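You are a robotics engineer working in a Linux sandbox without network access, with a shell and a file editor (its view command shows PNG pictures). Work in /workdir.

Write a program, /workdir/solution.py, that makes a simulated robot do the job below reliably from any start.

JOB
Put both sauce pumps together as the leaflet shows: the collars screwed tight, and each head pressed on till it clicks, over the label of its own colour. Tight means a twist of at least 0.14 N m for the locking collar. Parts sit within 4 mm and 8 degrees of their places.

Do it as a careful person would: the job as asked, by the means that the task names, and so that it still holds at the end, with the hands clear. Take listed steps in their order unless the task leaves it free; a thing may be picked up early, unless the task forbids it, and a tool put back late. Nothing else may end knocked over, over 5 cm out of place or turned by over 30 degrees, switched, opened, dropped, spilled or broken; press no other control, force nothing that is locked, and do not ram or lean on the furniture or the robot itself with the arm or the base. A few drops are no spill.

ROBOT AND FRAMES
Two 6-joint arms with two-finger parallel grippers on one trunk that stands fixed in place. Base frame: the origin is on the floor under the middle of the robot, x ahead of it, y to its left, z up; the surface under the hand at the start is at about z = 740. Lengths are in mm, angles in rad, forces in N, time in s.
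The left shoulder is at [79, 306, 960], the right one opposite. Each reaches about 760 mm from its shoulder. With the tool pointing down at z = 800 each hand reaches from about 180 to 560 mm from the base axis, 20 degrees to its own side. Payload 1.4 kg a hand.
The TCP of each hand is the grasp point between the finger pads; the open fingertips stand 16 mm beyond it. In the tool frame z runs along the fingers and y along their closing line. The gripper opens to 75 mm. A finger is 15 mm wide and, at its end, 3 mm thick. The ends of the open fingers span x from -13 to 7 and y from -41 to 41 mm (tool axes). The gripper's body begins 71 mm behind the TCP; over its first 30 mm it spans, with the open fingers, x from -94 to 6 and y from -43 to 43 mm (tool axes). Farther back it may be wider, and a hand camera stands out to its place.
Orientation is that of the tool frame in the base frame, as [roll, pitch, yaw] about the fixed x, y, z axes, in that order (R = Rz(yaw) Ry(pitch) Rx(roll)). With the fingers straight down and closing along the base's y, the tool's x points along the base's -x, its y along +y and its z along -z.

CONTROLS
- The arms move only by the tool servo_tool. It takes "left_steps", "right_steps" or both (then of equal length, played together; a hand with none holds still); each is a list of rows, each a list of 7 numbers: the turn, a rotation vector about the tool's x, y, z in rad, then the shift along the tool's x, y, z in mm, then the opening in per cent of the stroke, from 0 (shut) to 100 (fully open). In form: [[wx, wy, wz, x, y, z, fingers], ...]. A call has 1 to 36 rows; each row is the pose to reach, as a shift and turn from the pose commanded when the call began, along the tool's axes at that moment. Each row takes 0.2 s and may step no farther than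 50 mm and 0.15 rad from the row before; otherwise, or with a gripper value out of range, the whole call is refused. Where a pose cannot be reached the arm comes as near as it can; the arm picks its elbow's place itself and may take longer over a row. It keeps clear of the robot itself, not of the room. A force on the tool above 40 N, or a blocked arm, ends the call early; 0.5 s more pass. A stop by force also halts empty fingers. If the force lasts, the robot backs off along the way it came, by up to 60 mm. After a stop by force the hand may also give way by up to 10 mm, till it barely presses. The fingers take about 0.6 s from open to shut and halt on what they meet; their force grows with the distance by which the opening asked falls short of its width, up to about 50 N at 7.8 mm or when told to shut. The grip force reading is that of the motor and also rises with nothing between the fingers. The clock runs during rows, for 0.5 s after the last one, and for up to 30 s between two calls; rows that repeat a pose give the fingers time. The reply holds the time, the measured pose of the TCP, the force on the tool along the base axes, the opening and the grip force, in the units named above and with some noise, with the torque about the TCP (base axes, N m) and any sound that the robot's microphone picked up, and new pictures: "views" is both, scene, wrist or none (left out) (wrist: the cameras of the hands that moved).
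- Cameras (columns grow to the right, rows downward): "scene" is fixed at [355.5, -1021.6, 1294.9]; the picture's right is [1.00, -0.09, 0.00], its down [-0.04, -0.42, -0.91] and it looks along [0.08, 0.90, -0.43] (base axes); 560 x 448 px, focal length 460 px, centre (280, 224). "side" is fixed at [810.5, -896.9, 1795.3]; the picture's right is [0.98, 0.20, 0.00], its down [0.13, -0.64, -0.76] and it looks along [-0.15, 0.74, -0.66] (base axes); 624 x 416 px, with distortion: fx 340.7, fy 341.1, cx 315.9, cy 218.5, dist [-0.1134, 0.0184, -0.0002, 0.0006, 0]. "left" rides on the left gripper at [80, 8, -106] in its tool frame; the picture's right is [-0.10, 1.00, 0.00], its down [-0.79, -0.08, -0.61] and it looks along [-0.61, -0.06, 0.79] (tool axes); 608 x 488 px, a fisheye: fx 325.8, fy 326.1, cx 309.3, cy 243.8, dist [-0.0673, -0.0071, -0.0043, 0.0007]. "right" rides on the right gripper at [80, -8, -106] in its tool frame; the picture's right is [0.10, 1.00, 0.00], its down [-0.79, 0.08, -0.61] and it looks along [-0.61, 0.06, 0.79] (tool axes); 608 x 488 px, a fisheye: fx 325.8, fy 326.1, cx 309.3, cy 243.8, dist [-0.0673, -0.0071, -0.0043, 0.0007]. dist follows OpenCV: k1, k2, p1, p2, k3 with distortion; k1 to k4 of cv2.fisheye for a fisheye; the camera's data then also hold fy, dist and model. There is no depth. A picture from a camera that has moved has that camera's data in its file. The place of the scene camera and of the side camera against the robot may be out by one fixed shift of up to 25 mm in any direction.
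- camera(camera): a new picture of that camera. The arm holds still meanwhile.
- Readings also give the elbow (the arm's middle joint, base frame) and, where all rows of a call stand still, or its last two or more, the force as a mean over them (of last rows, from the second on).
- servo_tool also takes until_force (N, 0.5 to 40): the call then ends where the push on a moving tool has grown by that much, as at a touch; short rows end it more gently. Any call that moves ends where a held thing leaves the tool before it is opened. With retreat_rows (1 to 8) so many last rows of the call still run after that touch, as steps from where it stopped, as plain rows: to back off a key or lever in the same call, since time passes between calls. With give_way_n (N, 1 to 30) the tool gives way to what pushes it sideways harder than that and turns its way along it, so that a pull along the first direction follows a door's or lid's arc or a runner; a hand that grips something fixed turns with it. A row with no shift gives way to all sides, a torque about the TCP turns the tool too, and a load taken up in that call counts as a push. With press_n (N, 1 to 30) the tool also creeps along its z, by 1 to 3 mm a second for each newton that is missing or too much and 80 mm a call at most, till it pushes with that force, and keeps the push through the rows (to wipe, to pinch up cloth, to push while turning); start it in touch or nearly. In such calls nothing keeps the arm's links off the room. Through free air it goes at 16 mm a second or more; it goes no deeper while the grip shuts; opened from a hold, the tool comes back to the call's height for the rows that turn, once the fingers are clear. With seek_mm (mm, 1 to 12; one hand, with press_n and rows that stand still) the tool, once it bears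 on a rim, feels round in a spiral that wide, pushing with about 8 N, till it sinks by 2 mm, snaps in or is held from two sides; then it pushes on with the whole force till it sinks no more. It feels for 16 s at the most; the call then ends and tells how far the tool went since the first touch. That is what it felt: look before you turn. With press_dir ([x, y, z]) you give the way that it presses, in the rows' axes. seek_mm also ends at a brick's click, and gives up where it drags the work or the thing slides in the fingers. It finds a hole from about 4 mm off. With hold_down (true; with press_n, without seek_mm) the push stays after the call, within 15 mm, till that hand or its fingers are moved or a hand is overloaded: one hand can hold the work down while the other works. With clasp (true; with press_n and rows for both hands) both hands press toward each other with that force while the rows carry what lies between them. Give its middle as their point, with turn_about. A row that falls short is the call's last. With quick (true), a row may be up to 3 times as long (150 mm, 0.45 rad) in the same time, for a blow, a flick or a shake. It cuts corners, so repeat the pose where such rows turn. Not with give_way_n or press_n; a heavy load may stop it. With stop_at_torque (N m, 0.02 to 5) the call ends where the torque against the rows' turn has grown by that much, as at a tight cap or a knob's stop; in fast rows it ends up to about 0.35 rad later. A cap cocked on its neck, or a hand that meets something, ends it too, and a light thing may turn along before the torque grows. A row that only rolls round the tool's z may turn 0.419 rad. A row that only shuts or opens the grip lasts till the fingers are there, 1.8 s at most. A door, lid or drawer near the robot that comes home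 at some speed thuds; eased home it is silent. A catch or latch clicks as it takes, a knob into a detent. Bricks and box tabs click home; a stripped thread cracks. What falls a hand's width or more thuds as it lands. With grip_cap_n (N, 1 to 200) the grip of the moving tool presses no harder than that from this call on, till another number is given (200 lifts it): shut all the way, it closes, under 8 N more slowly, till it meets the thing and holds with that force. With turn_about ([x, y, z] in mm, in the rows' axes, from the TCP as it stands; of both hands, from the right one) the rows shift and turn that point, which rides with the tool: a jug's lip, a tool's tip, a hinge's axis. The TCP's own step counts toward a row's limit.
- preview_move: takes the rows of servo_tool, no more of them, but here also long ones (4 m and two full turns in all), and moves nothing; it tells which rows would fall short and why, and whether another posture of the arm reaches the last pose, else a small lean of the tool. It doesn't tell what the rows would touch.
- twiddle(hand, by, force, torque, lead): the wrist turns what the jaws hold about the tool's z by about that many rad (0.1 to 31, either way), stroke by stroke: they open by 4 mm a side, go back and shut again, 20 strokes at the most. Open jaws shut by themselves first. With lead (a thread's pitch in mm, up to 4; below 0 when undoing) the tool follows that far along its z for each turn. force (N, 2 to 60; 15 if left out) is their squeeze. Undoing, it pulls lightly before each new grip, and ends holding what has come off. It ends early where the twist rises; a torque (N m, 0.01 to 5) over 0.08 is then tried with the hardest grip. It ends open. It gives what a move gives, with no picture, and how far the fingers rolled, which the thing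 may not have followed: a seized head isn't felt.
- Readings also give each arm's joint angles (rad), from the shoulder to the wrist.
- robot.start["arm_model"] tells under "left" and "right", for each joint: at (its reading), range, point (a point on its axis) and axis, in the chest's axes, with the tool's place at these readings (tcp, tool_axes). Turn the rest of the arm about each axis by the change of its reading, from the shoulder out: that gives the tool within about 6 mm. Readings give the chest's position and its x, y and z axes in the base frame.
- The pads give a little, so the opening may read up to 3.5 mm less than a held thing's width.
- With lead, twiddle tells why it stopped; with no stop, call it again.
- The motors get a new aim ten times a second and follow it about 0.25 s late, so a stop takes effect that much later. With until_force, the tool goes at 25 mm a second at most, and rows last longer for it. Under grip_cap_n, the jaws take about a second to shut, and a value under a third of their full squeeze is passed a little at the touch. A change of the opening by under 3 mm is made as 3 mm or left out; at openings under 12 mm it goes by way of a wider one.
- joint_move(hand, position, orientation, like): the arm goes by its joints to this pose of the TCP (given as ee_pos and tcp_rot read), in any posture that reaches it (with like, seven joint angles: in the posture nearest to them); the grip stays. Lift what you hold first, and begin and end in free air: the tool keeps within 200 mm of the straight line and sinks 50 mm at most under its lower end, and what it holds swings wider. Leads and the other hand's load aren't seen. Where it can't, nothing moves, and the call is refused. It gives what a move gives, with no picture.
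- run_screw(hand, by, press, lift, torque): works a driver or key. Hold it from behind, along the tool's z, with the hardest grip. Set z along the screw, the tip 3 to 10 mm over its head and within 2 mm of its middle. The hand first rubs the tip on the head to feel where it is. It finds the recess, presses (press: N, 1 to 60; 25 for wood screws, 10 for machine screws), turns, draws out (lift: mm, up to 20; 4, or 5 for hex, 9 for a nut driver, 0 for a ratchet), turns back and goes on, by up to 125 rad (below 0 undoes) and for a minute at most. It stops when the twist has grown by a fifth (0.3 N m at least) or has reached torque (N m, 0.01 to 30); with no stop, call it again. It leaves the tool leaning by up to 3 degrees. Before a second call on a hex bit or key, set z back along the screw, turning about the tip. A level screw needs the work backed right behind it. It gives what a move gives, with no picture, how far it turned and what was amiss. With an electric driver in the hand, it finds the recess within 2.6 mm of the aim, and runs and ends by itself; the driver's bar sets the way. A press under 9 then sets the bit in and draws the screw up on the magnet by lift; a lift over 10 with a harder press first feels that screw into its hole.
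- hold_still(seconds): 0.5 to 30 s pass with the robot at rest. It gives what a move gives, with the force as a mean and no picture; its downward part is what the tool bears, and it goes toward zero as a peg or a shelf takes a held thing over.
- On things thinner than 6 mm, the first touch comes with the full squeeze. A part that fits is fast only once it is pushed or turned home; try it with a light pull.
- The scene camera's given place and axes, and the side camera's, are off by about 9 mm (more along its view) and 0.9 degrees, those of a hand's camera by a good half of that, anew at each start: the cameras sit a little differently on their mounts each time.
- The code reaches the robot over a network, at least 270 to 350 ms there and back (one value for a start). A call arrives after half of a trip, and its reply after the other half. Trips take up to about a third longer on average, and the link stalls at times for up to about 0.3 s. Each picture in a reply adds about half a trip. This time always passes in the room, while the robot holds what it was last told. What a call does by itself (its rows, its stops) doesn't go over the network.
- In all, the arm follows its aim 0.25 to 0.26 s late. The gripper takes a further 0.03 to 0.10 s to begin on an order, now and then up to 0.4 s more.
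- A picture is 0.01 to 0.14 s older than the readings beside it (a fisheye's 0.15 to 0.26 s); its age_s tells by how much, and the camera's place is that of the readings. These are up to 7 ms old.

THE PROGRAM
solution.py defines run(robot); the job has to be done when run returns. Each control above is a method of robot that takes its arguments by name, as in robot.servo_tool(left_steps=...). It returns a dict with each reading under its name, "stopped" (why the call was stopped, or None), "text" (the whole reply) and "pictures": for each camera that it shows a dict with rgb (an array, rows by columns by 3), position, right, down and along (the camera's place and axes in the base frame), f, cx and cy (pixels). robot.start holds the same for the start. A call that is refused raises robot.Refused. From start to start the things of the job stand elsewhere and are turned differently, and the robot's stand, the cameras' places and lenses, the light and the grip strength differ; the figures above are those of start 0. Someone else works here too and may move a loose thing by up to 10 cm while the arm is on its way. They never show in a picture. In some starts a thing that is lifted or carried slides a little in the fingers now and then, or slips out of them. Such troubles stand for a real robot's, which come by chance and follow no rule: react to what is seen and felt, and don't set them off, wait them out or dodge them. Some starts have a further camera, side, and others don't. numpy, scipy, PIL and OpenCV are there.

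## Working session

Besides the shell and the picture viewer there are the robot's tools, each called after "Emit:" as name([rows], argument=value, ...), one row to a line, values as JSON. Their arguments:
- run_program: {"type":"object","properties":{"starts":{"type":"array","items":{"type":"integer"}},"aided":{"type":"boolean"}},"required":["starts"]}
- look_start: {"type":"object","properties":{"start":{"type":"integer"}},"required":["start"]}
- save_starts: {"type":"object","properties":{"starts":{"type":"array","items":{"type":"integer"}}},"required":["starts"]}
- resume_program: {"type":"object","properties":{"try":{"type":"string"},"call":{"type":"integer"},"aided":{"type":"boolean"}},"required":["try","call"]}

Start 0 reads:
time: 0.0
left_ee_pos: [300.4, 388.5, 973.8]
left_tcp_rot: [3.14, -0.03, -3.13]
left_ft_force: [-0.2, -0.2, -0.2]
left_moment: [0.01, 0.0, 0.01]
left_grip_width: 75.0
left_grasp_force: 0.1
left_joint angles: [-0.298, 0.126, 0.0, 1.723, 1.321, 1.58, -0.286]
left_elbow: [110.9, 316.1, 1221.9]
right_ee_pos: [310.7, -246.1, 1014.4]
right_tcp_rot: [3.135, 0.01, -3.131]
right_ft_force: [1.1, -0.1, 0.5]
right_moment: [0.01, 0.02, 0.03]
right_grip_width: 75.0
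right_grasp_force: 0.1
right_joint angles: [0.18, 0.101, 0.0, 1.581, 1.449, 1.566, 0.169]
right_elbow: [106.1, -292.0, 1223.0]
chest position: [0.2, 0.1, 960.1]
chest axes: [[1.0, 0.0, 0.0], [0.0, 1.0, 0.0], [0.0, 0.0, 1.0]]
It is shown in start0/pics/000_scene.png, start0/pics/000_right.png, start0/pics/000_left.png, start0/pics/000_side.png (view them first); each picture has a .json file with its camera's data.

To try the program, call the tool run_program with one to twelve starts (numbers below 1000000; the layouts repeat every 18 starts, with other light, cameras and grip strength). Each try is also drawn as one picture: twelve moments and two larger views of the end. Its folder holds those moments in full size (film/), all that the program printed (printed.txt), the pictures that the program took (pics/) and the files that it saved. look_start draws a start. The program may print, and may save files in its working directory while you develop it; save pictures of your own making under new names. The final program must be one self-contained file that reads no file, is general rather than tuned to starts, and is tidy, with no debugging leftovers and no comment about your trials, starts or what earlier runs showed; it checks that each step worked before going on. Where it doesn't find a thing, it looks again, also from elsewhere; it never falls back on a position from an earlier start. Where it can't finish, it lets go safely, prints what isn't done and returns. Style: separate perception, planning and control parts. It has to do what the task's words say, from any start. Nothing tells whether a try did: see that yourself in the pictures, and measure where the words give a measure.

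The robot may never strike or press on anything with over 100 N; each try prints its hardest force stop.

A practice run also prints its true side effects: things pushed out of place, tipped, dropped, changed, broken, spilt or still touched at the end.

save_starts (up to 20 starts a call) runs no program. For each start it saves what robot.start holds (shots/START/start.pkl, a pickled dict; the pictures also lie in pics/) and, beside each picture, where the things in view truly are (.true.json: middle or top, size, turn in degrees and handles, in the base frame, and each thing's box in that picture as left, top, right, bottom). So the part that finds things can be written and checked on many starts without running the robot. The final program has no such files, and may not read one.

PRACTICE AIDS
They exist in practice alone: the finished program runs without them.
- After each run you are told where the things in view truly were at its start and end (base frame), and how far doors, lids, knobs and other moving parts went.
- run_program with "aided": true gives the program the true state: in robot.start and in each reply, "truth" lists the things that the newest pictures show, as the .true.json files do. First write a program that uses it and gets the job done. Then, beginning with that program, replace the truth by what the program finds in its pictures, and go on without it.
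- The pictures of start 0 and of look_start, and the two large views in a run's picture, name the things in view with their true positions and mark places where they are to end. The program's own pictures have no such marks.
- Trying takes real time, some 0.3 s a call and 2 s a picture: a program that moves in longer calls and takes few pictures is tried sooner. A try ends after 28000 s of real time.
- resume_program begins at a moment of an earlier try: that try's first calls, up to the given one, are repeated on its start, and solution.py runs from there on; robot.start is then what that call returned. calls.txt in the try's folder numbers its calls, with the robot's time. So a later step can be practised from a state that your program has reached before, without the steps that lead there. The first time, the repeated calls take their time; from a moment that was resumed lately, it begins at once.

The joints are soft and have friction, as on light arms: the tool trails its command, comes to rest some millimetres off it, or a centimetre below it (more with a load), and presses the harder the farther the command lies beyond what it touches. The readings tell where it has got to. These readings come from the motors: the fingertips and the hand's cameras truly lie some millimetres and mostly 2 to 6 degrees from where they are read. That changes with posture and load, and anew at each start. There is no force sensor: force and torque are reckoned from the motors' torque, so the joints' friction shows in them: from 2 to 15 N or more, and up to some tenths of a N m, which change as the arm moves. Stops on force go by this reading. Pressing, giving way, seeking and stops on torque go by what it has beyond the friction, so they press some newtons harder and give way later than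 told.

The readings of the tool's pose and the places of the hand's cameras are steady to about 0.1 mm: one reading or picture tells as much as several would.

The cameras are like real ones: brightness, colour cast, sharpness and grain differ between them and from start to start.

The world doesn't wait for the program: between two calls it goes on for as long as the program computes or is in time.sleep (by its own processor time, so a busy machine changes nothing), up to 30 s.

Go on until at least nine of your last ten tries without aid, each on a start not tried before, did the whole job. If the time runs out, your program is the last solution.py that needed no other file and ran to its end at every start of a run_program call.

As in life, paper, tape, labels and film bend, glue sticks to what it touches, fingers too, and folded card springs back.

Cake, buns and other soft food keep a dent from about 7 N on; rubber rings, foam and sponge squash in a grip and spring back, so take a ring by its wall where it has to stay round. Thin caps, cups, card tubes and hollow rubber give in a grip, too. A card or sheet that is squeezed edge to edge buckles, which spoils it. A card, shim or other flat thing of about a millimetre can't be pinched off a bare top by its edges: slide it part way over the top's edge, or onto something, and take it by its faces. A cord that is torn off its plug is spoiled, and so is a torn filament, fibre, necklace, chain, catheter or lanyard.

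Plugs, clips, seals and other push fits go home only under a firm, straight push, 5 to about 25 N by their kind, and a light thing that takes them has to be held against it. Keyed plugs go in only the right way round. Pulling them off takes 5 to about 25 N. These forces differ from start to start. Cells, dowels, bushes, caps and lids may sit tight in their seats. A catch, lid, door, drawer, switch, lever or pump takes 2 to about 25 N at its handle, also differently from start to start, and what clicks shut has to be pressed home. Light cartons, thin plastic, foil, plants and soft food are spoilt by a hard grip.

```bash
cd /workdir; ls -laR . | head -60; cat start0/pics/*.json; nproc; free -g; python3 -V
```

```text
.:
total 16
drwxr-xr-x  4 agent agent 4096 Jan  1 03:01 .
drwxr-xr-x 22 root  root  4096 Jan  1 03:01 ..
drwxr-xr-x  2 agent agent 4096 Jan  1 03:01 pics
drwxr-xr-x  3 agent agent 4096 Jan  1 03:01 start0

./pics:
total 8
drwxr-xr-x 2 agent agent 4096 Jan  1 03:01 .
drwxr-xr-x 4 agent agent 4096 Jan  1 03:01 ..

./start0:
total 12
drwxr-xr-x 3 agent agent 4096 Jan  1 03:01 .
drwxr-xr-x 4 agent agent 4096 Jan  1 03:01 ..
drwxr-xr-x 2 agent agent 4096 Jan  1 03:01 pics

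./start0/pics:
total 1564
drwxr-xr-x 2 agent agent   4096 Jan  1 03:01 .
drwxr-xr-x 3 agent agent   4096 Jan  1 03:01 ..
-rw-r--r-- 1 agent agent    275 Jan  1  1970 000_left.json
-rw-r--r-- 1 agent agent 363494 Jan  1  1970 000_left.png
-rw-r--r-- 1 agent agent    273 Jan  1  1970 000_right.json
-rw-r--r-- 1 agent agent 393826 Jan  1  1970 000_right.png
-rw-r--r-- 1 agent agent    198 Jan  1  1970 000_scene.json
-rw-r--r-- 1 agent agent 390785 Jan  1  1970 000_scene.png
-rw-r--r-- 1 agent agent    274 Jan  1  1970 000_side.json
-rw-r--r-- 1 agent agent 418952 Jan  1  1970 000_side.png
{"position": [223.6, 394.2, 1082.4], "right": [0.087, 0.9962, -0.0018], "down": [0.8059, -0.0693, 0.5879], "along": [0.5856, -0.0527, -0.8089], "f": 325.8, "cx": 309.3, "cy": 243.8, "fy": 326.1, "dist": [-0.0673, -0.0071, -0.0043, 0.0007], "model": "fisheye", "age_s": 0.204}{"position": [228.8, -255.3, 1118.5], "right": [-0.1068, 0.9943, 0.0065], "down": [0.78, 0.0797, 0.6206], "along": [0.6166, 0.0714, -0.7841], "f": 325.8, "cx": 309.3, "cy": 243.8, "fy": 326.1, "dist": [-0.0673, -0.0071, -0.0043, 0.0007], "model": "fisheye", "age_s": 0.206}{"position": [355.5, -1021.6, 1294.9], "right": [0.9956, -0.0932, 0.0], "down": [-0.0396, -0.4234, -0.9051], "along": [0.0844, 0.9011, -0.4253], "f": 460.3, "cx": 280.0, "cy": 224.0, "age_s": 0.082}{"position": [810.5, -896.9, 1795.3], "right": [0.9802, 0.198, 0.0], "down": [0.1298, -0.6426, -0.7551], "along": [-0.1495, 0.7402, -0.6556], "f": 340.7, "cx": 315.9, "cy": 218.5, "fy": 341.1, "dist": [-0.1134, 0.0184, -0.0002, 0.0006, 0], "model": "radial", "age_s": 0.083}2
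               total        used        free      shared  buff/cache   available
Mem:               3           0           3           0           0           3
Swap:              0           0           0
Python 3.13.15
```

View /workdir/start0/pics/000_scene.png

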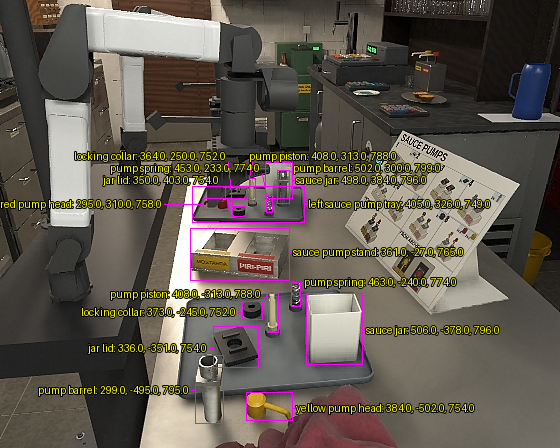

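View /workdir/start0/pics/000_right.png

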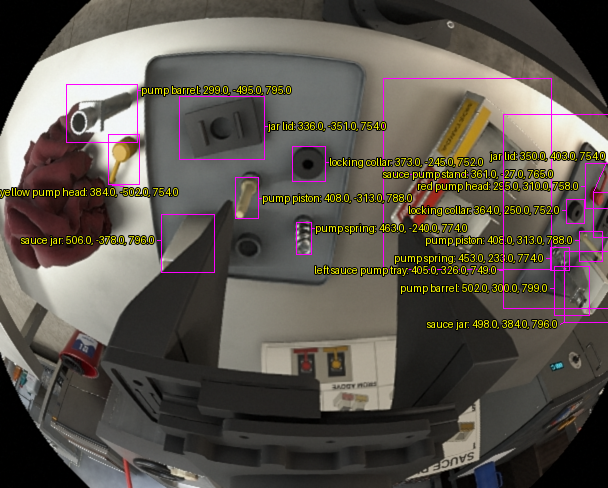

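View /workdir/start0/pics/000_left.png

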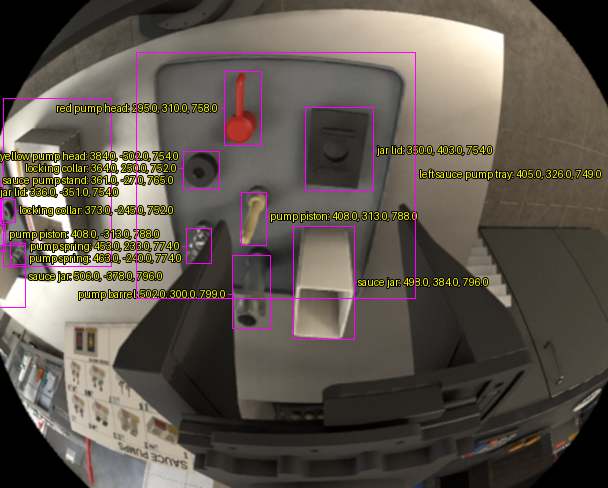

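View /workdir/start0/pics/000_side.png

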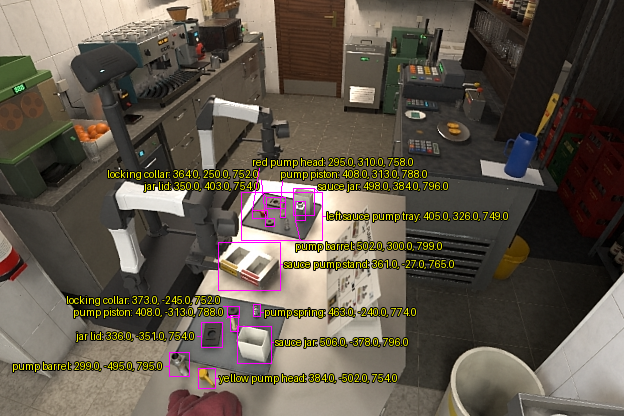

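Emit:
save_starts(starts=[0,1,2,3,4,5,6,7,8,9,10,11,12,13,14,15,16,17])

```text
shots/0: start.pkl, pics/000_scene.true.json, pics/000_right.true.json, pics/000_left.true.json, pics/000_side.true.json
shots/1: start.pkl, pics/000_scene.true.json, pics/000_right.true.json, pics/000_left.true.json, pics/000_side.true.json
shots/2: start.pkl, pics/000_scene.true.json, pics/000_right.true.json, pics/000_left.true.json, pics/000_side.true.json
shots/3: start.pkl, pics/000_scene.true.json, pics/000_right.true.json, pics/000_left.true.json, pics/000_side.true.json
shots/4: start.pkl, pics/000_scene.true.json, pics/000_right.true.json, pics/000_left.true.json, pics/000_side.true.json
shots/5: start.pkl, pics/000_scene.true.json, pics/000_right.true.json, pics/000_left.true.json, pics/000_side.true.json
shots/6: start.pkl, pics/000_scene.true.json, pics/000_right.true.json, pics/000_left.true.json, pics/000_side.true.json
shots/7: start.pkl, pics/000_scene.true.json, pics/000_right.true.json, pics/000_left.true.json, pics/000_side.true.json
shots/8: start.pkl, pics/000_scene.true.json, pics/000_right.true.json, pics/000_left.true.json, pics/000_side.true.json
shots/9: start.pkl, pics/000_scene.true.json, pics/000_right.true.json, pics/000_left.true.json, pics/000_side.true.json
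shots/10: start.pkl, pics/000_scene.true.json, pics/000_right.true.json, pics/000_left.true.json, pics/000_side.true.json
shots/11: start.pkl, pics/000_scene.true.json, pics/000_right.true.json, pics/000_left.true.json, pics/000_side.true.json
shots/12: start.pkl, pics/000_scene.true.json, pics/000_right.true.json, pics/000_left.true.json, pics/000_side.true.json
shots/13: start.pkl, pics/000_scene.true.json, pics/000_right.true.json, pics/000_left.true.json, pics/000_side.true.json
shots/14: start.pkl, pics/000_scene.true.json, pics/000_right.true.json, pics/000_left.true.json, pics/000_side.true.json
shots/15: start.pkl, pics/000_scene.true.json, pics/000_right.true.json, pics/000_left.true.json, pics/000_side.true.json
shots/16: start.pkl, pics/000_scene.true.json, pics/000_right.true.json, pics/000_left.true.json, pics/000_side.true.json
shots/17: start.pkl, pics/000_scene.true.json, pics/000_right.true.json, pics/000_left.true.json, pics/000_side.true.json
```

```bash
cd /workdir; ls shots/0 shots/0/pics; cat shots/0/pics/000_scene.true.json; echo; python3 -c "
import pickle
d=pickle.load(open('shots/0/start.pkl','rb'))
for k,v in d.items():
    if k=='pictures':
        for c,p in v.items(): print(c,{a:(b.shape if a=='rgb' else b) for a,b in p.items()})
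    else: print(k,':',v)
"; pip list 2>/dev/null; which gcc g++ cc
```

```text
shots/0:
pics
start.pkl

shots/0/pics:
000_left.json
000_left.png
000_left.true.json
000_right.json
000_right.png
000_right.true.json
000_scene.json
000_scene.png
000_scene.true.json
000_side.json
000_side.png
000_side.true.json
{"time_s": 0.0, "things": [{"name": "sauce pump stand", "centre": [361.0, -27.0, 765.0], "size": [210.0, 130.0, 50.0], "yaw": -18.0, "tilt": 0, "foot_top_z": [740.0, 790.0], "box": [190, 228, 289, 280]}, {"name": "sauce jar", "centre": [498.0, 384.0, 796.0], "size": [58.0, 86.0, 105.0], "yaw": -98.0, "tilt": 0, "foot_top_z": [744.0, 849.0], "box": [265, 162, 292, 198]}, {"name": "jar lid", "centre": [350.0, 403.0, 754.0], "size": [58.0, 86.0, 21.0], "yaw": -98.0, "tilt": 0, "foot_top_z": [744.0, 765.0], "box": [225, 187, 247, 198]}, {"name": "pump barrel", "centre": [502.0, 300.0, 799.0], "size": [36.0, 36.0, 110.0], "yaw": -98.0, "tilt": 0, "foot_top_z": [744.0, 854.0], "box": [277, 170, 289, 203]}, {"name": "pump spring", "centre": [453.0, 233.0, 774.0], "size": [18.0, 18.0, 60.0], "yaw": -98.0, "tilt": 0, "foot_top_z": [744.0, 804.0], "box": [266, 195, 272, 212]}, {"name": "pump piston", "centre": [408.0, 313.0, 788.0], "size": [19.0, 19.0, 88.0], "yaw": -98.0, "tilt": 0, "foot_top_z": [744.0, 832.0], "box": [249, 178, 255, 203]}, {"name": "sauce jar", "centre": [506.0, -378.0, 796.0], "size": [58.0, 86.0, 105.0], "yaw": 88.0, "tilt": 0, "foot_top_z": [744.0, 849.0], "box": [306, 293, 362, 364]}, {"name": "jar lid", "centre": [336.0, -351.0, 754.0], "size": [58.0, 86.0, 21.0], "yaw": 16.0, "tilt": 0, "foot_top_z": [744.0, 765.0], "box": [213, 326, 258, 367]}, {"name": "pump barrel", "centre": [299.0, -495.0, 795.0], "size": [36.0, 36.0, 110.0], "yaw": 175.0, "tilt":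 0, "foot_top_z": [740.0, 850.0], "box": [195, 355, 223, 423]}, {"name": "pump spring", "centre": [463.0, -240.0, 774.0], "size": [18.0, 18.0, 60.0], "yaw": -90.0, "tilt": 0, "foot_top_z": [744.0, 804.0], "box": [291, 282, 300, 306]}, {"name": "pump piston", "centre": [408.0, -313.0, 788.0], "size": [19.0, 19.0, 88.0], "yaw": -90.0, "tilt": 0, "foot_top_z": [744.0, 832.0], "box": [267, 293, 278, 332]}, {"name": "locking collar", "centre": [364.0, 250.0, 752.0], "size": [37.0, 37.0, 16.0], "yaw": -8.0, "tilt": 0, "foot_top_z": [744.0, 760.0], "box": [232, 206, 245, 216]}, {"name": "yellow pump head", "centre": [384.0, -502.0, 754.0], "size": [30.0, 74.0, 28.0], "yaw": 60.0, "tilt": 0, "foot_top_z": [740.0, 768.0], "box": [246, 392, 292, 420]}, {"name": "locking collar", "centre": [373.0, -245.0, 752.0], "size": [37.0, 37.0, 16.0], "yaw": 0.0, "tilt": 0, "foot_top_z": [744.0, 760.0], "box": [242, 301, 262, 319]}, {"name": "red pump head", "centre": [295.0, 310.0, 758.0], "size": [30.0, 74.0, 28.0], "yaw": -98.0, "tilt": 0, "foot_top_z": [744.0, 772.0], "box": [203, 198, 228, 209]}, {"name": "left sauce pump tray", "centre": [405.0, 326.0, 749.0], "size": [265.0, 325.0, 18.0], "yaw": -98.0, "tilt": 0, "foot_top_z": [740.0, 758.0], "box": [192, 186, 304, 222]}]}
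stopped : None
text : time: 0.0
left_ee_pos: [300.4, 388.5, 973.8]
left_tcp_rot: [3.14, -0.03, -3.13]
left_ft_force: [-0.2, -0.2, -0.2]
left_moment: [0.01, 0.0, 0.01]
left_grip_width: 75.0
left_grasp_force: 0.1
left_joint angles: [-0.298, 0.126, 0.0, 1.723, 1.321, 1.58, -0.286]
left_elbow: [110.9, 316.1, 1221.9]
right_ee_pos: [310.7, -246.1, 1014.4]
right_tcp_rot: [3.135, 0.01, -3.131]
right_ft_force: [1.1, -0.1, 0.5]
right_moment: [0.01, 0.02, 0.03]
right_grip_width: 75.0
right_grasp_force: 0.1
right_joint angles: [0.18, 0.101, 0.0, 1.581, 1.449, 1.566, 0.169]
right_elbow: [106.1, -292.0, 1223.0]
chest position: [0.2, 0.1, 960.1]
chest axes: [[1.0, 0.0, 0.0], [0.0, 1.0, 0.0], [0.0, 0.0, 1.0]]
time : 0.0
left_ee_pos : [300.4, 388.5, 973.8]
left_tcp_rot : [3.14, -0.03, -3.13]
left_ft_force : [-0.2, -0.2, -0.2]
left_moment : [0.01, 0.0, 0.01]
left_grip_width : 75.0
left_grasp_force : 0.1
left_joint angles : [-0.298, 0.126, 0.0, 1.723, 1.321, 1.58, -0.286]
left_elbow : [110.9, 316.1, 1221.9]
right_ee_pos : [310.7, -246.1, 1014.4]
right_tcp_rot : [3.135, 0.01, -3.131]
right_ft_force : [1.1, -0.1, 0.5]
right_moment : [0.01, 0.02, 0.03]
right_grip_width : 75.0
right_grasp_force : 0.1
right_joint angles : [0.18, 0.101, 0.0, 1.581, 1.449, 1.566, 0.169]
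right_elbow : [106.1, -292.0, 1223.0]
chest position : [0.2, 0.1, 960.1]
chest axes : [[1.0, 0.0, 0.0], [0.0, 1.0, 0.0], [0.0, 0.0, 1.0]]
scene {'position': array([  355.5, -1021.6,  1294.9]), 'right': array([ 0.9956, -0.0932,  0.    ]), 'down': array([-0.0396, -0.4234, -0.9051]), 'along': array([ 0.0844,  0.9011, -0.4253]), 'f': 460.3, 'cx': 280.0, 'cy': 224.0, 'age_s': 0.082, 'rgb': (448, 560, 3)}
right {'position': array([ 228.8, -255.3, 1118.5]), 'right': array([-0.1068,  0.9943,  0.0065]), 'down': array([0.78  , 0.0797, 0.6206]), 'along': array([ 0.6166,  0.0714, -0.7841]), 'f': 325.8, 'cx': 309.3, 'cy': 243.8, 'fy': 326.1, 'dist': array([-0.0673, -0.0071, -0.0043,  0.0007]), 'model': 'fisheye', 'age_s': 0.206, 'rgb': (488, 608, 3)}
left {'position': array([ 223.6,  394.2, 1082.4]), 'right': array([ 0.087 ,  0.9962, -0.0018]), 'down': array([ 0.8059, -0.0693,  0.5879]), 'along': array([ 0.5856, -0.0527, -0.8089]), 'f': 325.8, 'cx': 309.3, 'cy': 243.8, 'fy': 326.1, 'dist': array([-0.0673, -0.0071, -0.0043,  0.0007]), 'model': 'fisheye', 'age_s': 0.204, 'rgb': (488, 608, 3)}
side {'position': array([ 810.5, -896.9, 1795.3]), 'right': array([0.9802, 0.198 , 0.    ]), 'down': array([ 0.1298, -0.6426, -0.7551]), 'along': array([-0.1495,  0.7402, -0.6556]), 'f': 340.7, 'cx': 315.9, 'cy': 218.5, 'fy': 341.1, 'dist': array([-0.1134,  0.0184, -0.0002,  0.0006,  0.    ]), 'model': 'radial', 'age_s': 0.083, 'rgb': (416, 624, 3)}
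arm_model : {'left': {'at': [-0.2981, 0.12497, 0.0, 1.72299, 1.32191, 1.58022, -0.28606], 'range': [[-2.58309, 3.01942], [-1.53589, 2.05949], [0.0, 0.0], [0.03491, 3.05433], [-1.53589, 1.53589], [0.03491, 3.10669], [-2.05949, 2.05949]], 'point': [[60.0, 300.0, -40.9], [79.1, 305.8, 0.0], [79.1, 305.8, 0.0], [110.6, 315.5, 261.9], [351.5, 389.5, 252.6], [387.3, 400.5, 177.5], [348.5, 389.0, 143.3]], 'axis': [[0.0, 0.0, -1.0], [-0.2936, 0.9559, 0.0], [0.0, 0.0, 0.0], [-0.2936, 0.9559, 0.0], [-0.2936, 0.9559, 0.0], [0.9555, 0.2935, -0.0283], [0.0298, -0.0006, 0.9996]], 'slides': [False, False, False, False, False, False, False], 'tcp': [300.6, 388.5, 13.7], 'tool_axes': [[-0.9995, -0.0118, 0.0298], [-0.0118, 0.9999, 0.001], [-0.0298, 0.0006, -0.9996]]}, 'right': {'at': [0.17925, 0.10105, 0.0, 1.58092, 1.44775, 1.56539, 0.1686], 'range': [[-2.58309, 3.01942], [-1.53589, 2.05949], [0.0, 0.0], [0.03491, 3.05433], [-1.53589, 1.53589], [0.03491, 3.10669], [-2.05949, 2.05949]], 'point': [[60.0, -300.0, -40.9], [79.7, -296.4, 0.0], [79.7, -296.4, 0.0], [105.9, -291.7, 262.7], [352.0, -247.1, 295.1], [391.7, -239.9, 221.6], [353.3, -246.7, 185.8]], 'axis': [[0.0, 0.0, 1.0], [-0.1783, 0.984, 0.0], [0.0, 0.0, 0.0], [-0.1783, 0.984, 0.0], [-0.1783, 0.984, 0.0], [-0.9839, -0.1783, -0.0119], [0.0107, 0.0075, -0.9999]], 'slides': [False, False, False, False, False, False, False], 'tcp': [310.7, -246.1, 54.4], 'tool_axes': [[-0.9999, -0.0108, -0.0108], [-0.0108, 0.9999, 0.0074], [0.0107, 0.0075, -0.9999]]}}which: no gcc in (/usr/local/sbin:/usr/local/bin:/usr/sbin:/usr/bin:/sbin:/bin)
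which: no g++ in (/usr/local/sbin:/usr/local/bin:/usr/sbin:/usr/bin:/sbin:/bin)
which: no cc in (/usr/local/sbin:/usr/local/bin:/usr/sbin:/usr/bin:/sbin:/bin)
```

```bash
cd /workdir; python3 - <<'E'
import json,glob
for s in range(18):
    seen={}
    for f in sorted(glob.glob(f'shots/{s}/pics/*.true.json')):
        for t in json.load(open(f))['things']:
            seen[(t['name'],tuple(t['centre']))]=t
    print('==',s)
    for k in sorted(seen, key=lambda k:(k[1][1]>0,k[0])):
        t=seen[k]
        print('  ',t['name'][:14].ljust(14),[int(x) for x in t['centre']],int(t['yaw']),t['tilt'] or '', [int(x) for x in t['size']] if s<3 or 1 and t['name'] in('sauce jar','pump barrel') else '')
    if s==5: break
E
python3 -c "
import importlib.metadata as m
print([(d.name,d.version) for d in m.distributions()])"
```

```text
== 0
   jar lid        [336, -351, 754] 16  [58, 86, 21]
   locking collar [373, -245, 752] 0  [37, 37, 16]
   pump barrel    [299, -495, 795] 175  [36, 36, 110]
   pump piston    [408, -313, 788] -90  [19, 19, 88]
   pump spring    [463, -240, 774] -90  [18, 18, 60]
   sauce jar      [506, -378, 796] 88  [58, 86, 105]
   sauce pump sta [361, -27, 765] -18  [210, 130, 50]
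   yellow pump he [384, -502, 754] 60  [30, 74, 28]
   jar lid        [350, 403, 754] -98  [58, 86, 21]
   left sauce pum [405, 326, 749] -98  [265, 325, 18]
   locking collar [364, 250, 752] -8  [37, 37, 16]
   pump barrel    [502, 300, 799] -98  [36, 36, 110]
   pump piston    [408, 313, 788] -98  [19, 19, 88]
   pump spring    [453, 233, 774] -98  [18, 18, 60]
   red pump head  [295, 310, 758] -98  [30, 74, 28]
   sauce jar      [498, 384, 796] -98  [58, 86, 105]
== 1
   jar lid        [382, -344, 754] -93  [58, 86, 21]
   locking collar [424, -195, 752] -3  [37, 37, 16]
   pump barrel    [517, -266, 799] -170  [36, 36, 110]
   pump piston    [456, -265, 788] -93  [19, 19, 88]
   pump spring    [514, -195, 774] -93  [18, 18, 60]
   sauce jar      [532, -351, 796] -93  [58, 86, 105]
   yellow pump he [423, -419, 754] 137  [30, 74, 28]
   jar lid        [414, 490, 754] -93  [58, 86, 21]
   left sauce pum [475, 417, 749] -93  [265, 325, 18]
   locking collar [441, 338, 752] -3  [37, 37, 16]
   pump barrel    [575, 400, 799] -93  [36, 36, 110]
   pump piston    [480, 405, 788] -93  [19, 19, 88]
   pump spring    [531, 329, 774] -93  [18, 18, 60]
   red pump head  [367, 392, 758] -93  [30, 74, 28]
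   sauce jar      [564, 483, 796] -93  [58, 86, 105]
   sauce pump sta [428, 91, 765] -24  [210, 130, 50]
== 2
   jar lid        [428, -391, 750] -92  [58, 86, 21]
   locking collar [438, -147, 752] -1  [37, 37, 16]
   pump barrel    [376, -312, 799] -113  [36, 36, 110]
   pump piston    [471, -216, 788] -91  [19, 19, 88]
   pump spring    [528, -144, 774] -91  [18, 18, 60]
   right sauce pu [466, -227, 749] -91  [265, 325, 18]
   sauce jar      [516, -297, 796] 89  [58, 86, 105]
   yellow pump he [358, -214, 758] 32  [30, 74, 28]
   jar lid        [385, 484, 754] -87  [58, 86, 21]
   locking collar [427, 336, 752] 3  [37, 37, 16]
   pump barrel    [554, 411, 799] -87  [36, 36, 110]
   pump piston    [459, 406, 788] -87  [19, 19, 88]
   pump spring    [517, 336, 774] -87  [18, 18, 60]
   red pump head  [348, 382, 758] -87  [30, 74, 28]
   sauce jar      [535, 492, 796] -87  [58, 86, 105]
   sauce pump sta [482, 136, 765] 41  [210, 130, 50]
== 3
   jar lid        [424, -188, 754] 68  
   locking collar [423, -45, 752] 0  
   pump barrel    [489, -294, 795] -146  [36, 36, 110]
   pump piston    [458, -113, 788] -90  
   pump spring    [513, -40, 774] -90  
[('opencv-python-headless', '4.12.0.88'), ('PyOpenGL', '3.1.10'), ('scipy', '1.16.1'), ('pillow', '12.3.0'), ('fsspec', '2024.12.0'), ('numpy', '2.3.5'), ('absl-py', '2.2.2'), ('glfw', '2.10.0'), ('mujoco', '3.10.0'), ('etils', '1.12.0'), ('typing_extensions', '4.15.0'), ('importlib_resources', '6.4.4'), ('zipp', '3.21.0')]Traceback (most recent call last):
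  File "<stdin>", line 10, in <module>
KeyError: 'yaw'
```

```bash
cd /workdir; mkdir -p v; python3 - <<'E'
import cv2,numpy as np
ims=[cv2.imread(f'shots/{s}/pics/000_scene.png') for s in range(18)]
print([i.shape for i in ims])
ims=[cv2.resize(i,(560,448)) for i in ims]
for k in range(2):
    cv2.imwrite(f'v/sc{k}.jpg',np.vstack([np.hstack(ims[k*9+r*3:k*9+r*3+3]) for r in range(3)]))
E
```

```text
[(448, 560, 3), (448, 560, 3), (448, 560, 3), (448, 560, 3), (448, 560, 3), (448, 560, 3), (448, 560, 3), (448, 560, 3), (448, 560, 3), (448, 560, 3), (448, 560, 3), (448, 560, 3), (448, 560, 3), (448, 560, 3), (448, 560, 3), (448, 560, 3), (448, 560, 3), (448, 560, 3)]
```

View /workdir/v/sc0.jpg

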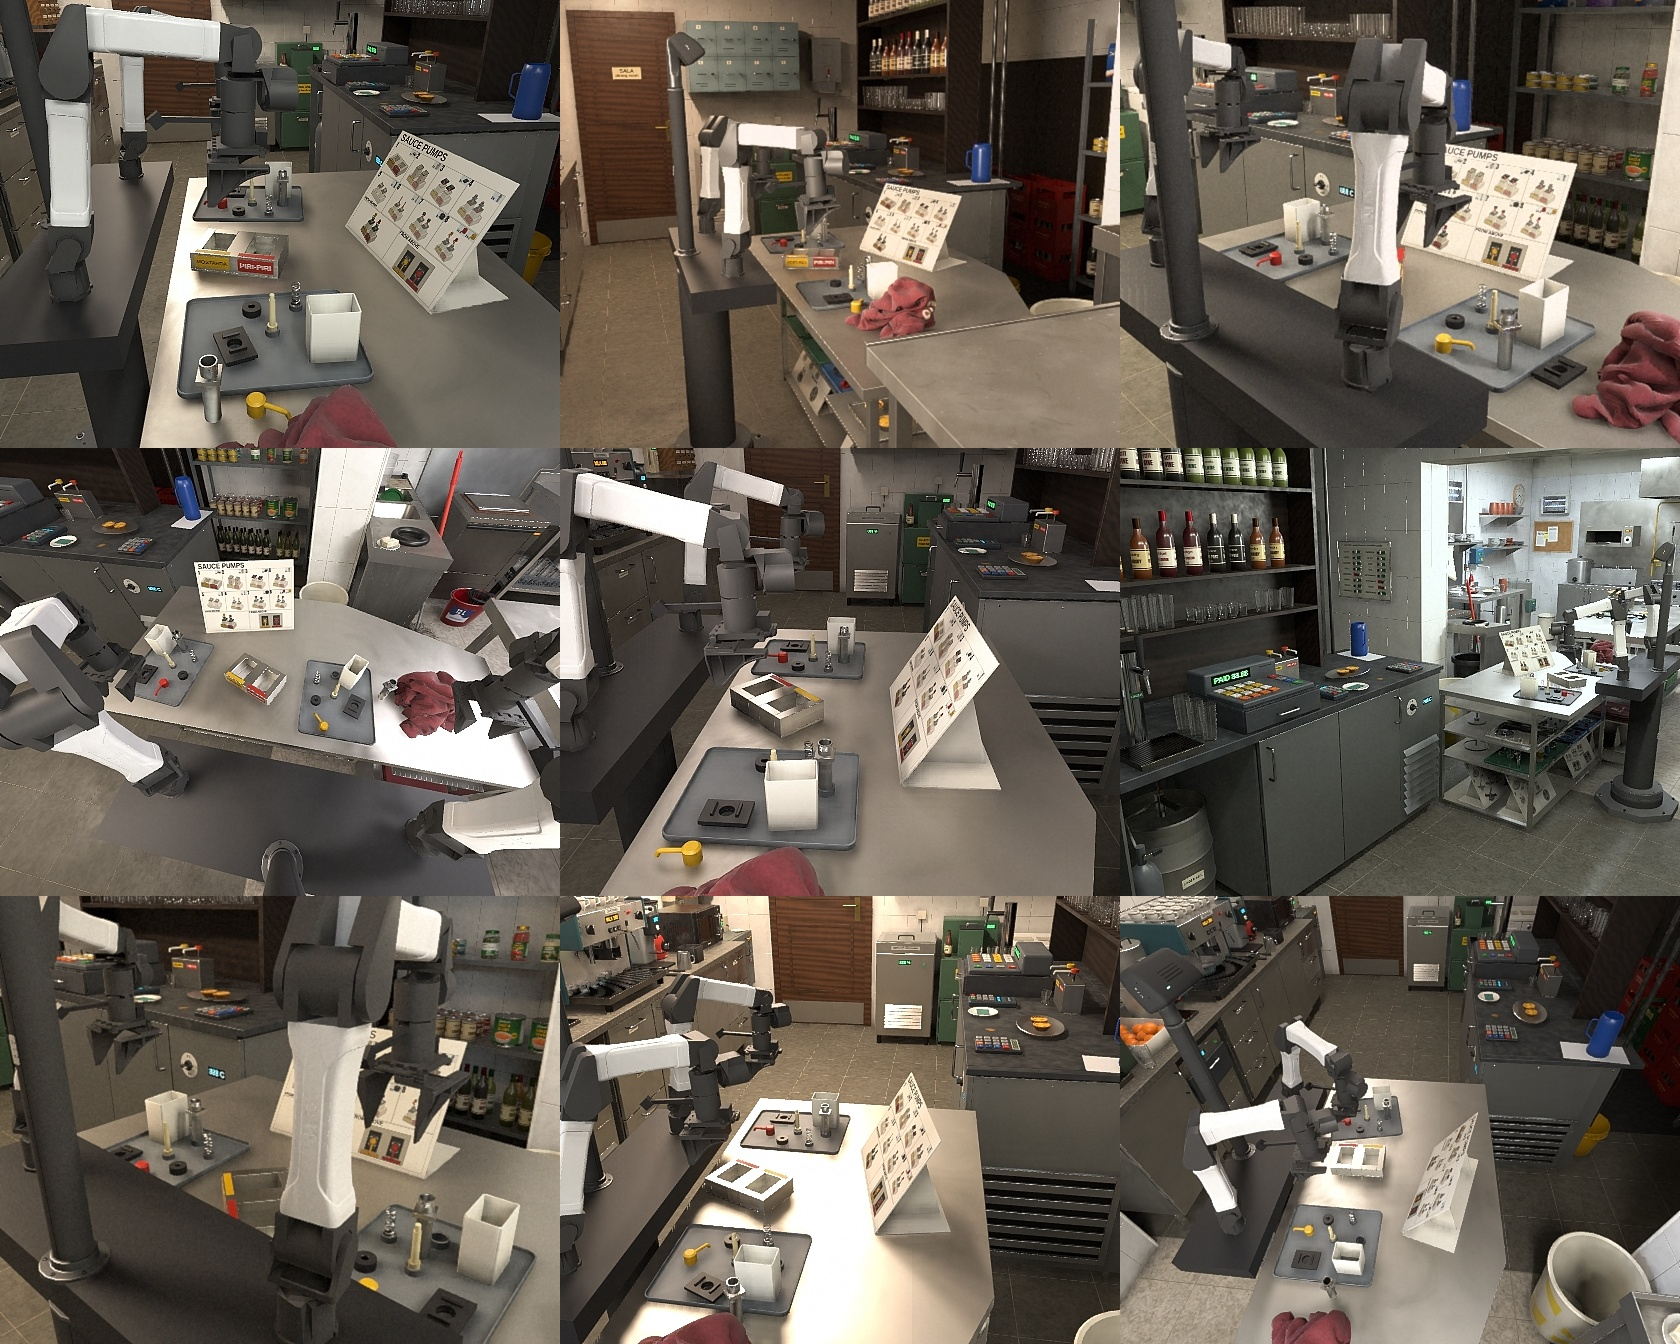

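```bash
cd /workdir; python3 - <<'E'
import json,glob,pickle
ab={'jar lid':'lid','locking collar':'col','pump barrel':'bar','pump piston':'pis','pump spring':'spr','sauce jar':'jar','sauce pump stand':'STAND','yellow pump head':'yel','red pump head':'red'}
for s in range(18):
    seen={}
    for f in sorted(glob.glob(f'shots/{s}/pics/*.true.json')):
        for t in json.load(open(f))['things']:
            if 'centre' not in t: print('??',t); continue
            seen[(t['name'],tuple(t['centre']))]=t
    d=pickle.load(open(f'shots/{s}/start.pkl','rb'))
    st=[t for t in seen.values() if t['name']=='sauce pump stand']
    sy=st[0]['centre'][1]
    print('==',s,st[0]['centre'],st[0]['yaw'],'L',d['left_ee_pos'],'R',d['right_ee_pos'],d['chest position'],list(d['pictures']))
    for side in (0,1):
        print('  ',' '.join(f"{ab.get(t['name'],'tray')}({t['centre'][0]:.0f},{t['centre'][1]:.0f},{t['foot_top_z'][0]:.0f}|{t.get('yaw',999):.0f}{'T'+str(t['tilt']) if t.get('tilt') else ''})" for k,t in sorted(seen.items()) if t['name']!='sauce pump stand' and (t['centre'][1]>sy)==side))
    if s==3: print([t for t in seen.values() if 'yaw' not in t])
E
```

```text
== 0 [361.0, -27.0, 765.0] -18.0 L [300.4, 388.5, 973.8] R [310.7, -246.1, 1014.4] [0.2, 0.1, 960.1] ['scene', 'right', 'left', 'side']
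   lid(336,-351,744|16) col(373,-245,744|0) bar(299,-495,740|175) pis(408,-313,744|-90) spr(463,-240,744|-90) jar(506,-378,744|88) yel(384,-502,740|60)
   lid(350,403,744|-98) tray(405,326,740|-98) col(364,250,744|-8) bar(502,300,744|-98) pis(408,313,744|-98) spr(453,233,744|-98) red(295,310,744|-98) jar(498,384,744|-98)
== 1 [428.0, 91.0, 765.0] -24.0 L [279.1, 432.4, 970.8] R [236.2, -487.2, 1030.2] [-0.1, -0.0, 960.0] ['scene', 'right', 'left', 'side']
   lid(382,-344,744|-93) col(424,-195,744|-3) bar(517,-266,744|-170) pis(456,-265,744|-93) spr(514,-195,744|-93) jar(532,-351,744|-93) yel(423,-419,740|137)
   lid(414,490,744|-93) tray(475,417,740|-93) col(441,338,744|-3) bar(575,400,744|-93) pis(480,405,744|-93) spr(531,329,744|-93) red(367,392,744|-93) jar(564,483,744|-93)
== 2 [482.0, 136.0, 765.0] 41.0 L [259.1, 462.7, 1005.6] R [300.5, -147.5, 973.8] [-0.0, 0.1, 960.2] ['scene', 'right', 'left', 'side']
   lid(428,-391,740|-92) col(438,-147,744|-1) bar(376,-312,744|-113) pis(471,-216,744|-91) spr(528,-144,744|-91) tray(466,-227,740|-91) jar(516,-297,744|89) yel(358,-214,744|32)
   lid(385,484,744|-87) col(427,336,744|3) bar(554,411,744|-87) pis(459,406,744|-87) spr(517,336,744|-87) red(348,382,744|-87) jar(535,492,744|-87)
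== 3 [473.0, 201.0, 765.0] -114.0 L [221.4, 506.7, 969.2] R [289.1, -411.6, 971.0] [0.1, 0.2, 960.1] ['scene', 'right', 'left', 'side']Traceback (most recent call last):
  File "<stdin>", line 14, in <module>
  File "<stdin>", line 14, in <genexpr>
KeyError: 'foot_top_z'
```

```bash
cd /workdir; python3 - <<'E'
import json,glob,pickle
ab={'jar lid':'lid','locking collar':'col','pump barrel':'bar','pump piston':'pis','pump spring':'spr','sauce jar':'jar','sauce pump stand':'STAND','yellow pump head':'yel','red pump head':'red'}
for s in range(3,18):
    seen={}
    for f in sorted(glob.glob(f'shots/{s}/pics/*.true.json')):
        for t in json.load(open(f))['things']:
            if 'foot_top_z' not in t:
                if s==3: print('??',t)
                continue
            seen[(t['name'],tuple(t['centre']))]=t
    d=pickle.load(open(f'shots/{s}/start.pkl','rb'))
    st=[t for t in seen.values() if t['name']=='sauce pump stand']
    sy=st[0]['centre'][1]
    print('==',s,st[0]['centre'],st[0]['yaw'],'L',[int(x) for x in d['left_ee_pos']],'R',[int(x) for x in d['right_ee_pos']],len(d['pictures']))
    for side in (0,1):
        print('  ',' '.join(f"{ab.get(t['name'],'tray')}({t['centre'][0]:.0f},{t['centre'][1]:.0f},{t['foot_top_z'][0]-700:.0f}|{t.get('yaw',999):.0f}{'T'+str(t['tilt']) if t.get('tilt') else ''})" for k,t in sorted(seen.items()) if t['name']!='sauce pump stand' and (t['centre'][1]>sy)==side))
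E
```

```text
?? {'name': 'red staff t-shirt', 'centre': [488.0, -437.0, 784.0], 'corners': [[559.0, -346.0, 743.0], [340.0, -373.0, 747.0], [386.0, -521.0, 742.0], [563.0, -501.0, 801.0]], 'top_z': 884.0, 'own_corners': [[479.0, -343.0, 744.0], [507.0, -447.0, 742.0], [358.0, -356.0, 752.0], [547.0, -367.0, 741.0]], 'lies_open': 0.12, 'neck': [455.0, -548.0, 745.0], 'box': [-21, 249, 34, 351]}
?? {'name': 'red staff t-shirt', 'centre': [488.0, -437.0, 784.0], 'corners': [[559.0, -346.0, 743.0], [340.0, -373.0, 747.0], [386.0, -521.0, 742.0], [563.0, -501.0, 801.0]], 'top_z': 884.0, 'own_corners': [[479.0, -343.0, 744.0], [507.0, -447.0, 742.0], [358.0, -356.0, 752.0], [547.0, -367.0, 741.0]], 'lies_open': 0.12, 'neck': [455.0, -548.0, 745.0], 'box': [193, 168, 357, 361]}
?? {'name': 'red staff t-shirt', 'centre': [488.0, -437.0, 784.0], 'corners': [[559.0, -346.0, 743.0], [340.0, -373.0, 747.0], [386.0, -521.0, 742.0], [563.0, -501.0, 801.0]], 'top_z': 884.0, 'own_corners': [[479.0, -343.0, 744.0], [507.0, -447.0, 742.0], [358.0, -356.0, 752.0], [547.0, -367.0, 741.0]], 'lies_open': 0.12, 'neck': [455.0, -548.0, 745.0], 'box': [394, 223, 458, 291]}
?? {'name': 'red staff t-shirt', 'centre': [488.0, -437.0, 784.0], 'corners': [[559.0, -346.0, 743.0], [340.0, -373.0, 747.0], [386.0, -521.0, 742.0], [563.0, -501.0, 801.0]], 'top_z': 884.0, 'own_corners': [[479.0, -343.0, 744.0], [507.0, -447.0, 742.0], [358.0, -356.0, 752.0], [547.0, -367.0, 741.0]], 'lies_open': 0.12, 'neck': [455.0, -548.0, 745.0], 'box': [493, 95, 527, 128]}
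== 3 [473.0, 201.0, 765.0] -114.0 L [221, 506, 969] R [289, -411, 971] 4
   lid(424,-188,44|68) col(423,-45,44|0) bar(489,-294,40|-146) pis(458,-113,44|-90) spr(513,-40,44|-90) jar(544,-171,44|-122) yel(340,-66,44|129)
   lid(416,651,44|-95) col(439,499,44|-5) bar(574,555,44|-95) pis(479,564,44|-95) spr(528,486,44|-95) red(366,555,44|-95) jar(566,638,44|-95)
== 4 [352.0, 39.0, 765.0] 137.0 L [287, 413, 972] R [318, -236, 973] 4
   lid(338,-345,44|-90) col(373,-195,44|0) bar(503,-263,44|-90) pis(408,-263,44|-90) spr(463,-190,44|-90) tray(403,-275,40|-90) jar(455,-343,44|98) yel(287,-442,40|-85)
   lid(337,445,44|-91) col(369,294,44|-1) bar(500,360,44|-91) pis(405,362,44|-91) spr(459,288,44|-91) red(293,346,44|-91) jar(487,442,44|-91)
== 5 [430.0, 150.0, 765.0] -30.0 L [257, 465, 970] R [266, -457, 971] 4
   lid(320,-294,44|-93) col(363,-146,44|-3) bar(489,-220,44|-93) pis(394,-215,44|-93) spr(453,-145,44|-93) jar(453,-303,44|43) yel(325,-226,44|-102)
   lid(347,514,44|-84) col(397,368,44|6) bar(519,449,44|-84) pis(425,440,44|-84) spr(487,372,44|-84) red(315,411,44|-84) jar(496,529,44|-84)
== 6 [319.0, 22.0, 765.0] -129.0 L [284, 424, 970] R [316, -239, 1001] 4
   lid(298,-356,44|-86) col(324,-204,44|4) bar(408,-258,44|107) pis(363,-270,44|-86) spr(413,-193,44|-86) jar(448,-346,44|-86) yel(247,-266,44|-45)
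   lid(280,427,44|-84) tray(352,363,40|-84) col(330,281,44|6) bar(452,361,44|-84) pis(358,352,44|-84) spr(420,285,44|-84) red(248,323,44|-84) jar(429,442,44|-84)
== 7 [298.0, 181.0, 765.0] 157.0 L [216, 507, 970] R [268, -58, 1014] 4
   lid(322,-208,44|67) col(323,-45,44|0) bar(415,-282,40|-46) pis(358,-113,44|-90) spr(413,-40,44|-90) jar(438,-195,44|-90) yel(258,-103,44|149)
   lid(284,621,44|-91) tray(348,550,40|-91) col(317,470,44|-1) bar(448,537,44|-91) pis(353,538,44|-91) spr(407,464,44|-91) red(240,521,44|-91) jar(434,619,44|-91)
== 8 [386.0, 75.0, 765.0] -178.0 L [309, 120, 974] R [283, -174, 1024] 4
   lid(288,-345,44|-90) col(323,-195,44|0) bar(398,-436,40|79) pis(358,-263,44|-90) spr(413,-190,44|-90) tray(353,-275,40|-90) jar(438,-345,44|-90) yel(246,-245,44|-90)
   lid(287,398,44|-78) col(353,259,44|12) bar(465,353,44|-78) pis(373,333,44|-78) spr(442,274,44|-78) red(267,292,44|-78) jar(433,430,44|-78)
== 9 [375.0, 181.0, 765.0] 78.0 L [232, 487, 1031] R [280, -434, 970] 4
   lid(418,-247,44|113) col(423,-95,44|0) bar(534,-343,40|-72) pis(458,-163,44|-90) spr(513,-90,44|-90) jar(538,-245,44|-90) yel(352,-161,44|-101)
   lid(432,608,44|-92) col(460,457,44|-2) bar(593,519,44|-92) pis(498,523,44|-92) spr(550,448,44|-92) red(385,510,44|-92) jar(582,602,44|-92)
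== 10 [471.0, 129.0, 765.0] 38.0 L [259, 461, 971] R [262, -461, 971] 4
   lid(382,-291,44|-173) col(473,-145,44|0) bar(583,-385,40|180) pis(508,-213,44|-90) spr(563,-140,44|-90) jar(556,-306,44|76) yel(396,-195,44|-90)
   lid(440,504,44|-94) tray(499,430,40|-94) col(463,352,44|-4) bar(598,410,44|-94) pis(503,417,44|-94) spr(553,340,44|-94) red(390,408,44|-94) jar(589,493,44|-94)
== 11 [394.0, 97.0, 765.0] -180.0 L [281, 429, 970] R [235, -491, 970] 4
   lid(287,-397,44|8) col(364,-254,44|0) bar(494,-321,44|-90) pis(399,-322,44|-90) spr(454,-249,44|-90) jar(479,-404,44|-90) yel(287,-304,44|-90)
   lid(330,415,44|-81) tray(406,357,40|-81) col(389,273,44|9) bar(507,361,44|-81) pis(413,346,44|-81) spr(479,283,44|-81) red(305,310,44|-81) jar(478,440,44|-81)
== 12 [353.0, 135.0, 765.0] 100.0 L [243, 490, 994] R [276, -437, 969] 4
   lid(335,-228,44|-14) col(370,-99,44|2) bar(502,-164,44|-88) pis(407,-166,44|-88) spr(460,-92,44|-88) jar(468,-248,44|-41) yel(294,-152,44|-88)
   lid(321,571,44|-84) col(373,426,44|6) bar(494,508,44|-84) pis(400,498,44|-84) spr(463,431,44|-84) red(290,467,44|-84) jar(470,588,44|-84)
== 13 [363.0, 66.0, 765.0] 8.0 L [272, 40, 975] R [330, -219, 972] 4
   lid(248,-383,44|-153) col(335,-255,44|-3) bar(462,-329,44|-93) pis(367,-325,44|-93) spr(425,-254,44|-93) tray(362,-336,40|-93) jar(412,-426,44|91) yel(256,-302,44|-93)
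   lid(304,387,44|-95) col(326,234,44|-5) bar(461,290,44|-95) pis(367,299,44|-95) spr(415,221,44|-95) red(253,291,44|-95) jar(454,373,44|-95)
== 14 [333.0, 34.0, 765.0] 113.0 L [281, 426, 972] R [317, -235, 974] 4
   lid(373,-379,44|-64) col(381,-213,44|6) bar(469,-275,44|-77) pis(423,-277,44|-84) spr(470,-199,44|-84) tray(420,-290,40|-84) jar(511,-351,44|-84) yel(306,-261,44|142)
   lid(355,424,44|-88) col(396,276,44|2) bar(523,349,44|-88) pis(429,345,44|-88) spr(487,274,44|-88) red(317,322,44|-88) jar(505,430,44|-88)
== 15 [335.0, 7.0, 765.0] -167.0 L [272, 38, 975] R [335, -206, 973] 4
   lid(338,-345,44|-90) col(373,-195,44|0) bar(368,-439,40|-11) pis(408,-263,44|-90) spr(463,-190,44|-90) tray(403,-275,40|-90) jar(460,-347,44|-148) yel(278,-285,44|-90)
   lid(370,445,44|-97) col(388,292,44|-7) bar(525,344,44|-97) pis(430,355,44|-97) spr(476,276,44|-97) red(317,350,44|-97) jar(519,427,44|-97)
== 16 [394.0, 83.0, 765.0] -160.0 L [272, 440, 970] R [248, -480, 970] 4
   lid(416,-320,44|-116) col(449,-194,44|-14) bar(556,-334,44|-32) pis(467,-268,44|-104) spr(537,-210,44|-104) jar(379,-428,40|-107) yel(362,-224,44|-104)
   lid(408,502,44|-84) tray(481,440,40|-84) col(460,357,44|6) bar(581,439,44|-84) pis(487,429,44|-84) spr(550,362,44|-84) red(377,398,44|-84) jar(557,519,44|-84)
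== 17 [359.0, 62.0, 765.0] 54.0 L [308, 122, 1008] R [328, -222, 973] 4
   lid(358,-342,44|-81) col(373,-195,44|0) bar(391,-443,40|27) pis(408,-263,44|-90) spr(463,-190,44|-90) tray(403,-275,40|-90) jar(513,-335,44|-147) yel(296,-245,44|-90)
   lid(367,482,44|-94) col(392,330,44|-4) bar(526,390,44|-94) pis(431,396,44|-94) spr(481,319,44|-94) red(318,385,44|-94) jar(516,472,44|-94)
```

```bash
cd /workdir; python3 - <<'E'
import cv2,numpy as np
ims=[cv2.imread(f'shots/{s}/pics/000_{c}.png') for s,c in [(2,'left'),(2,'right'),(8,'left'),(8,'right'),(13,'left'),(7,'right')]]
cv2.imwrite(f'v/a.jpg',np.vstack([np.hstack(ims[r*3:r*3+3]) for r in range(2)]),[1,92])
im=cv2.imread('shots/2/pics/000_scene.png')[130:290,280:470]
cv2.imwrite('v/b.png',cv2.resize(im,None,fx=5,fy=5,interpolation=cv2.INTER_CUBIC))
E
```

```text
(no output)
```

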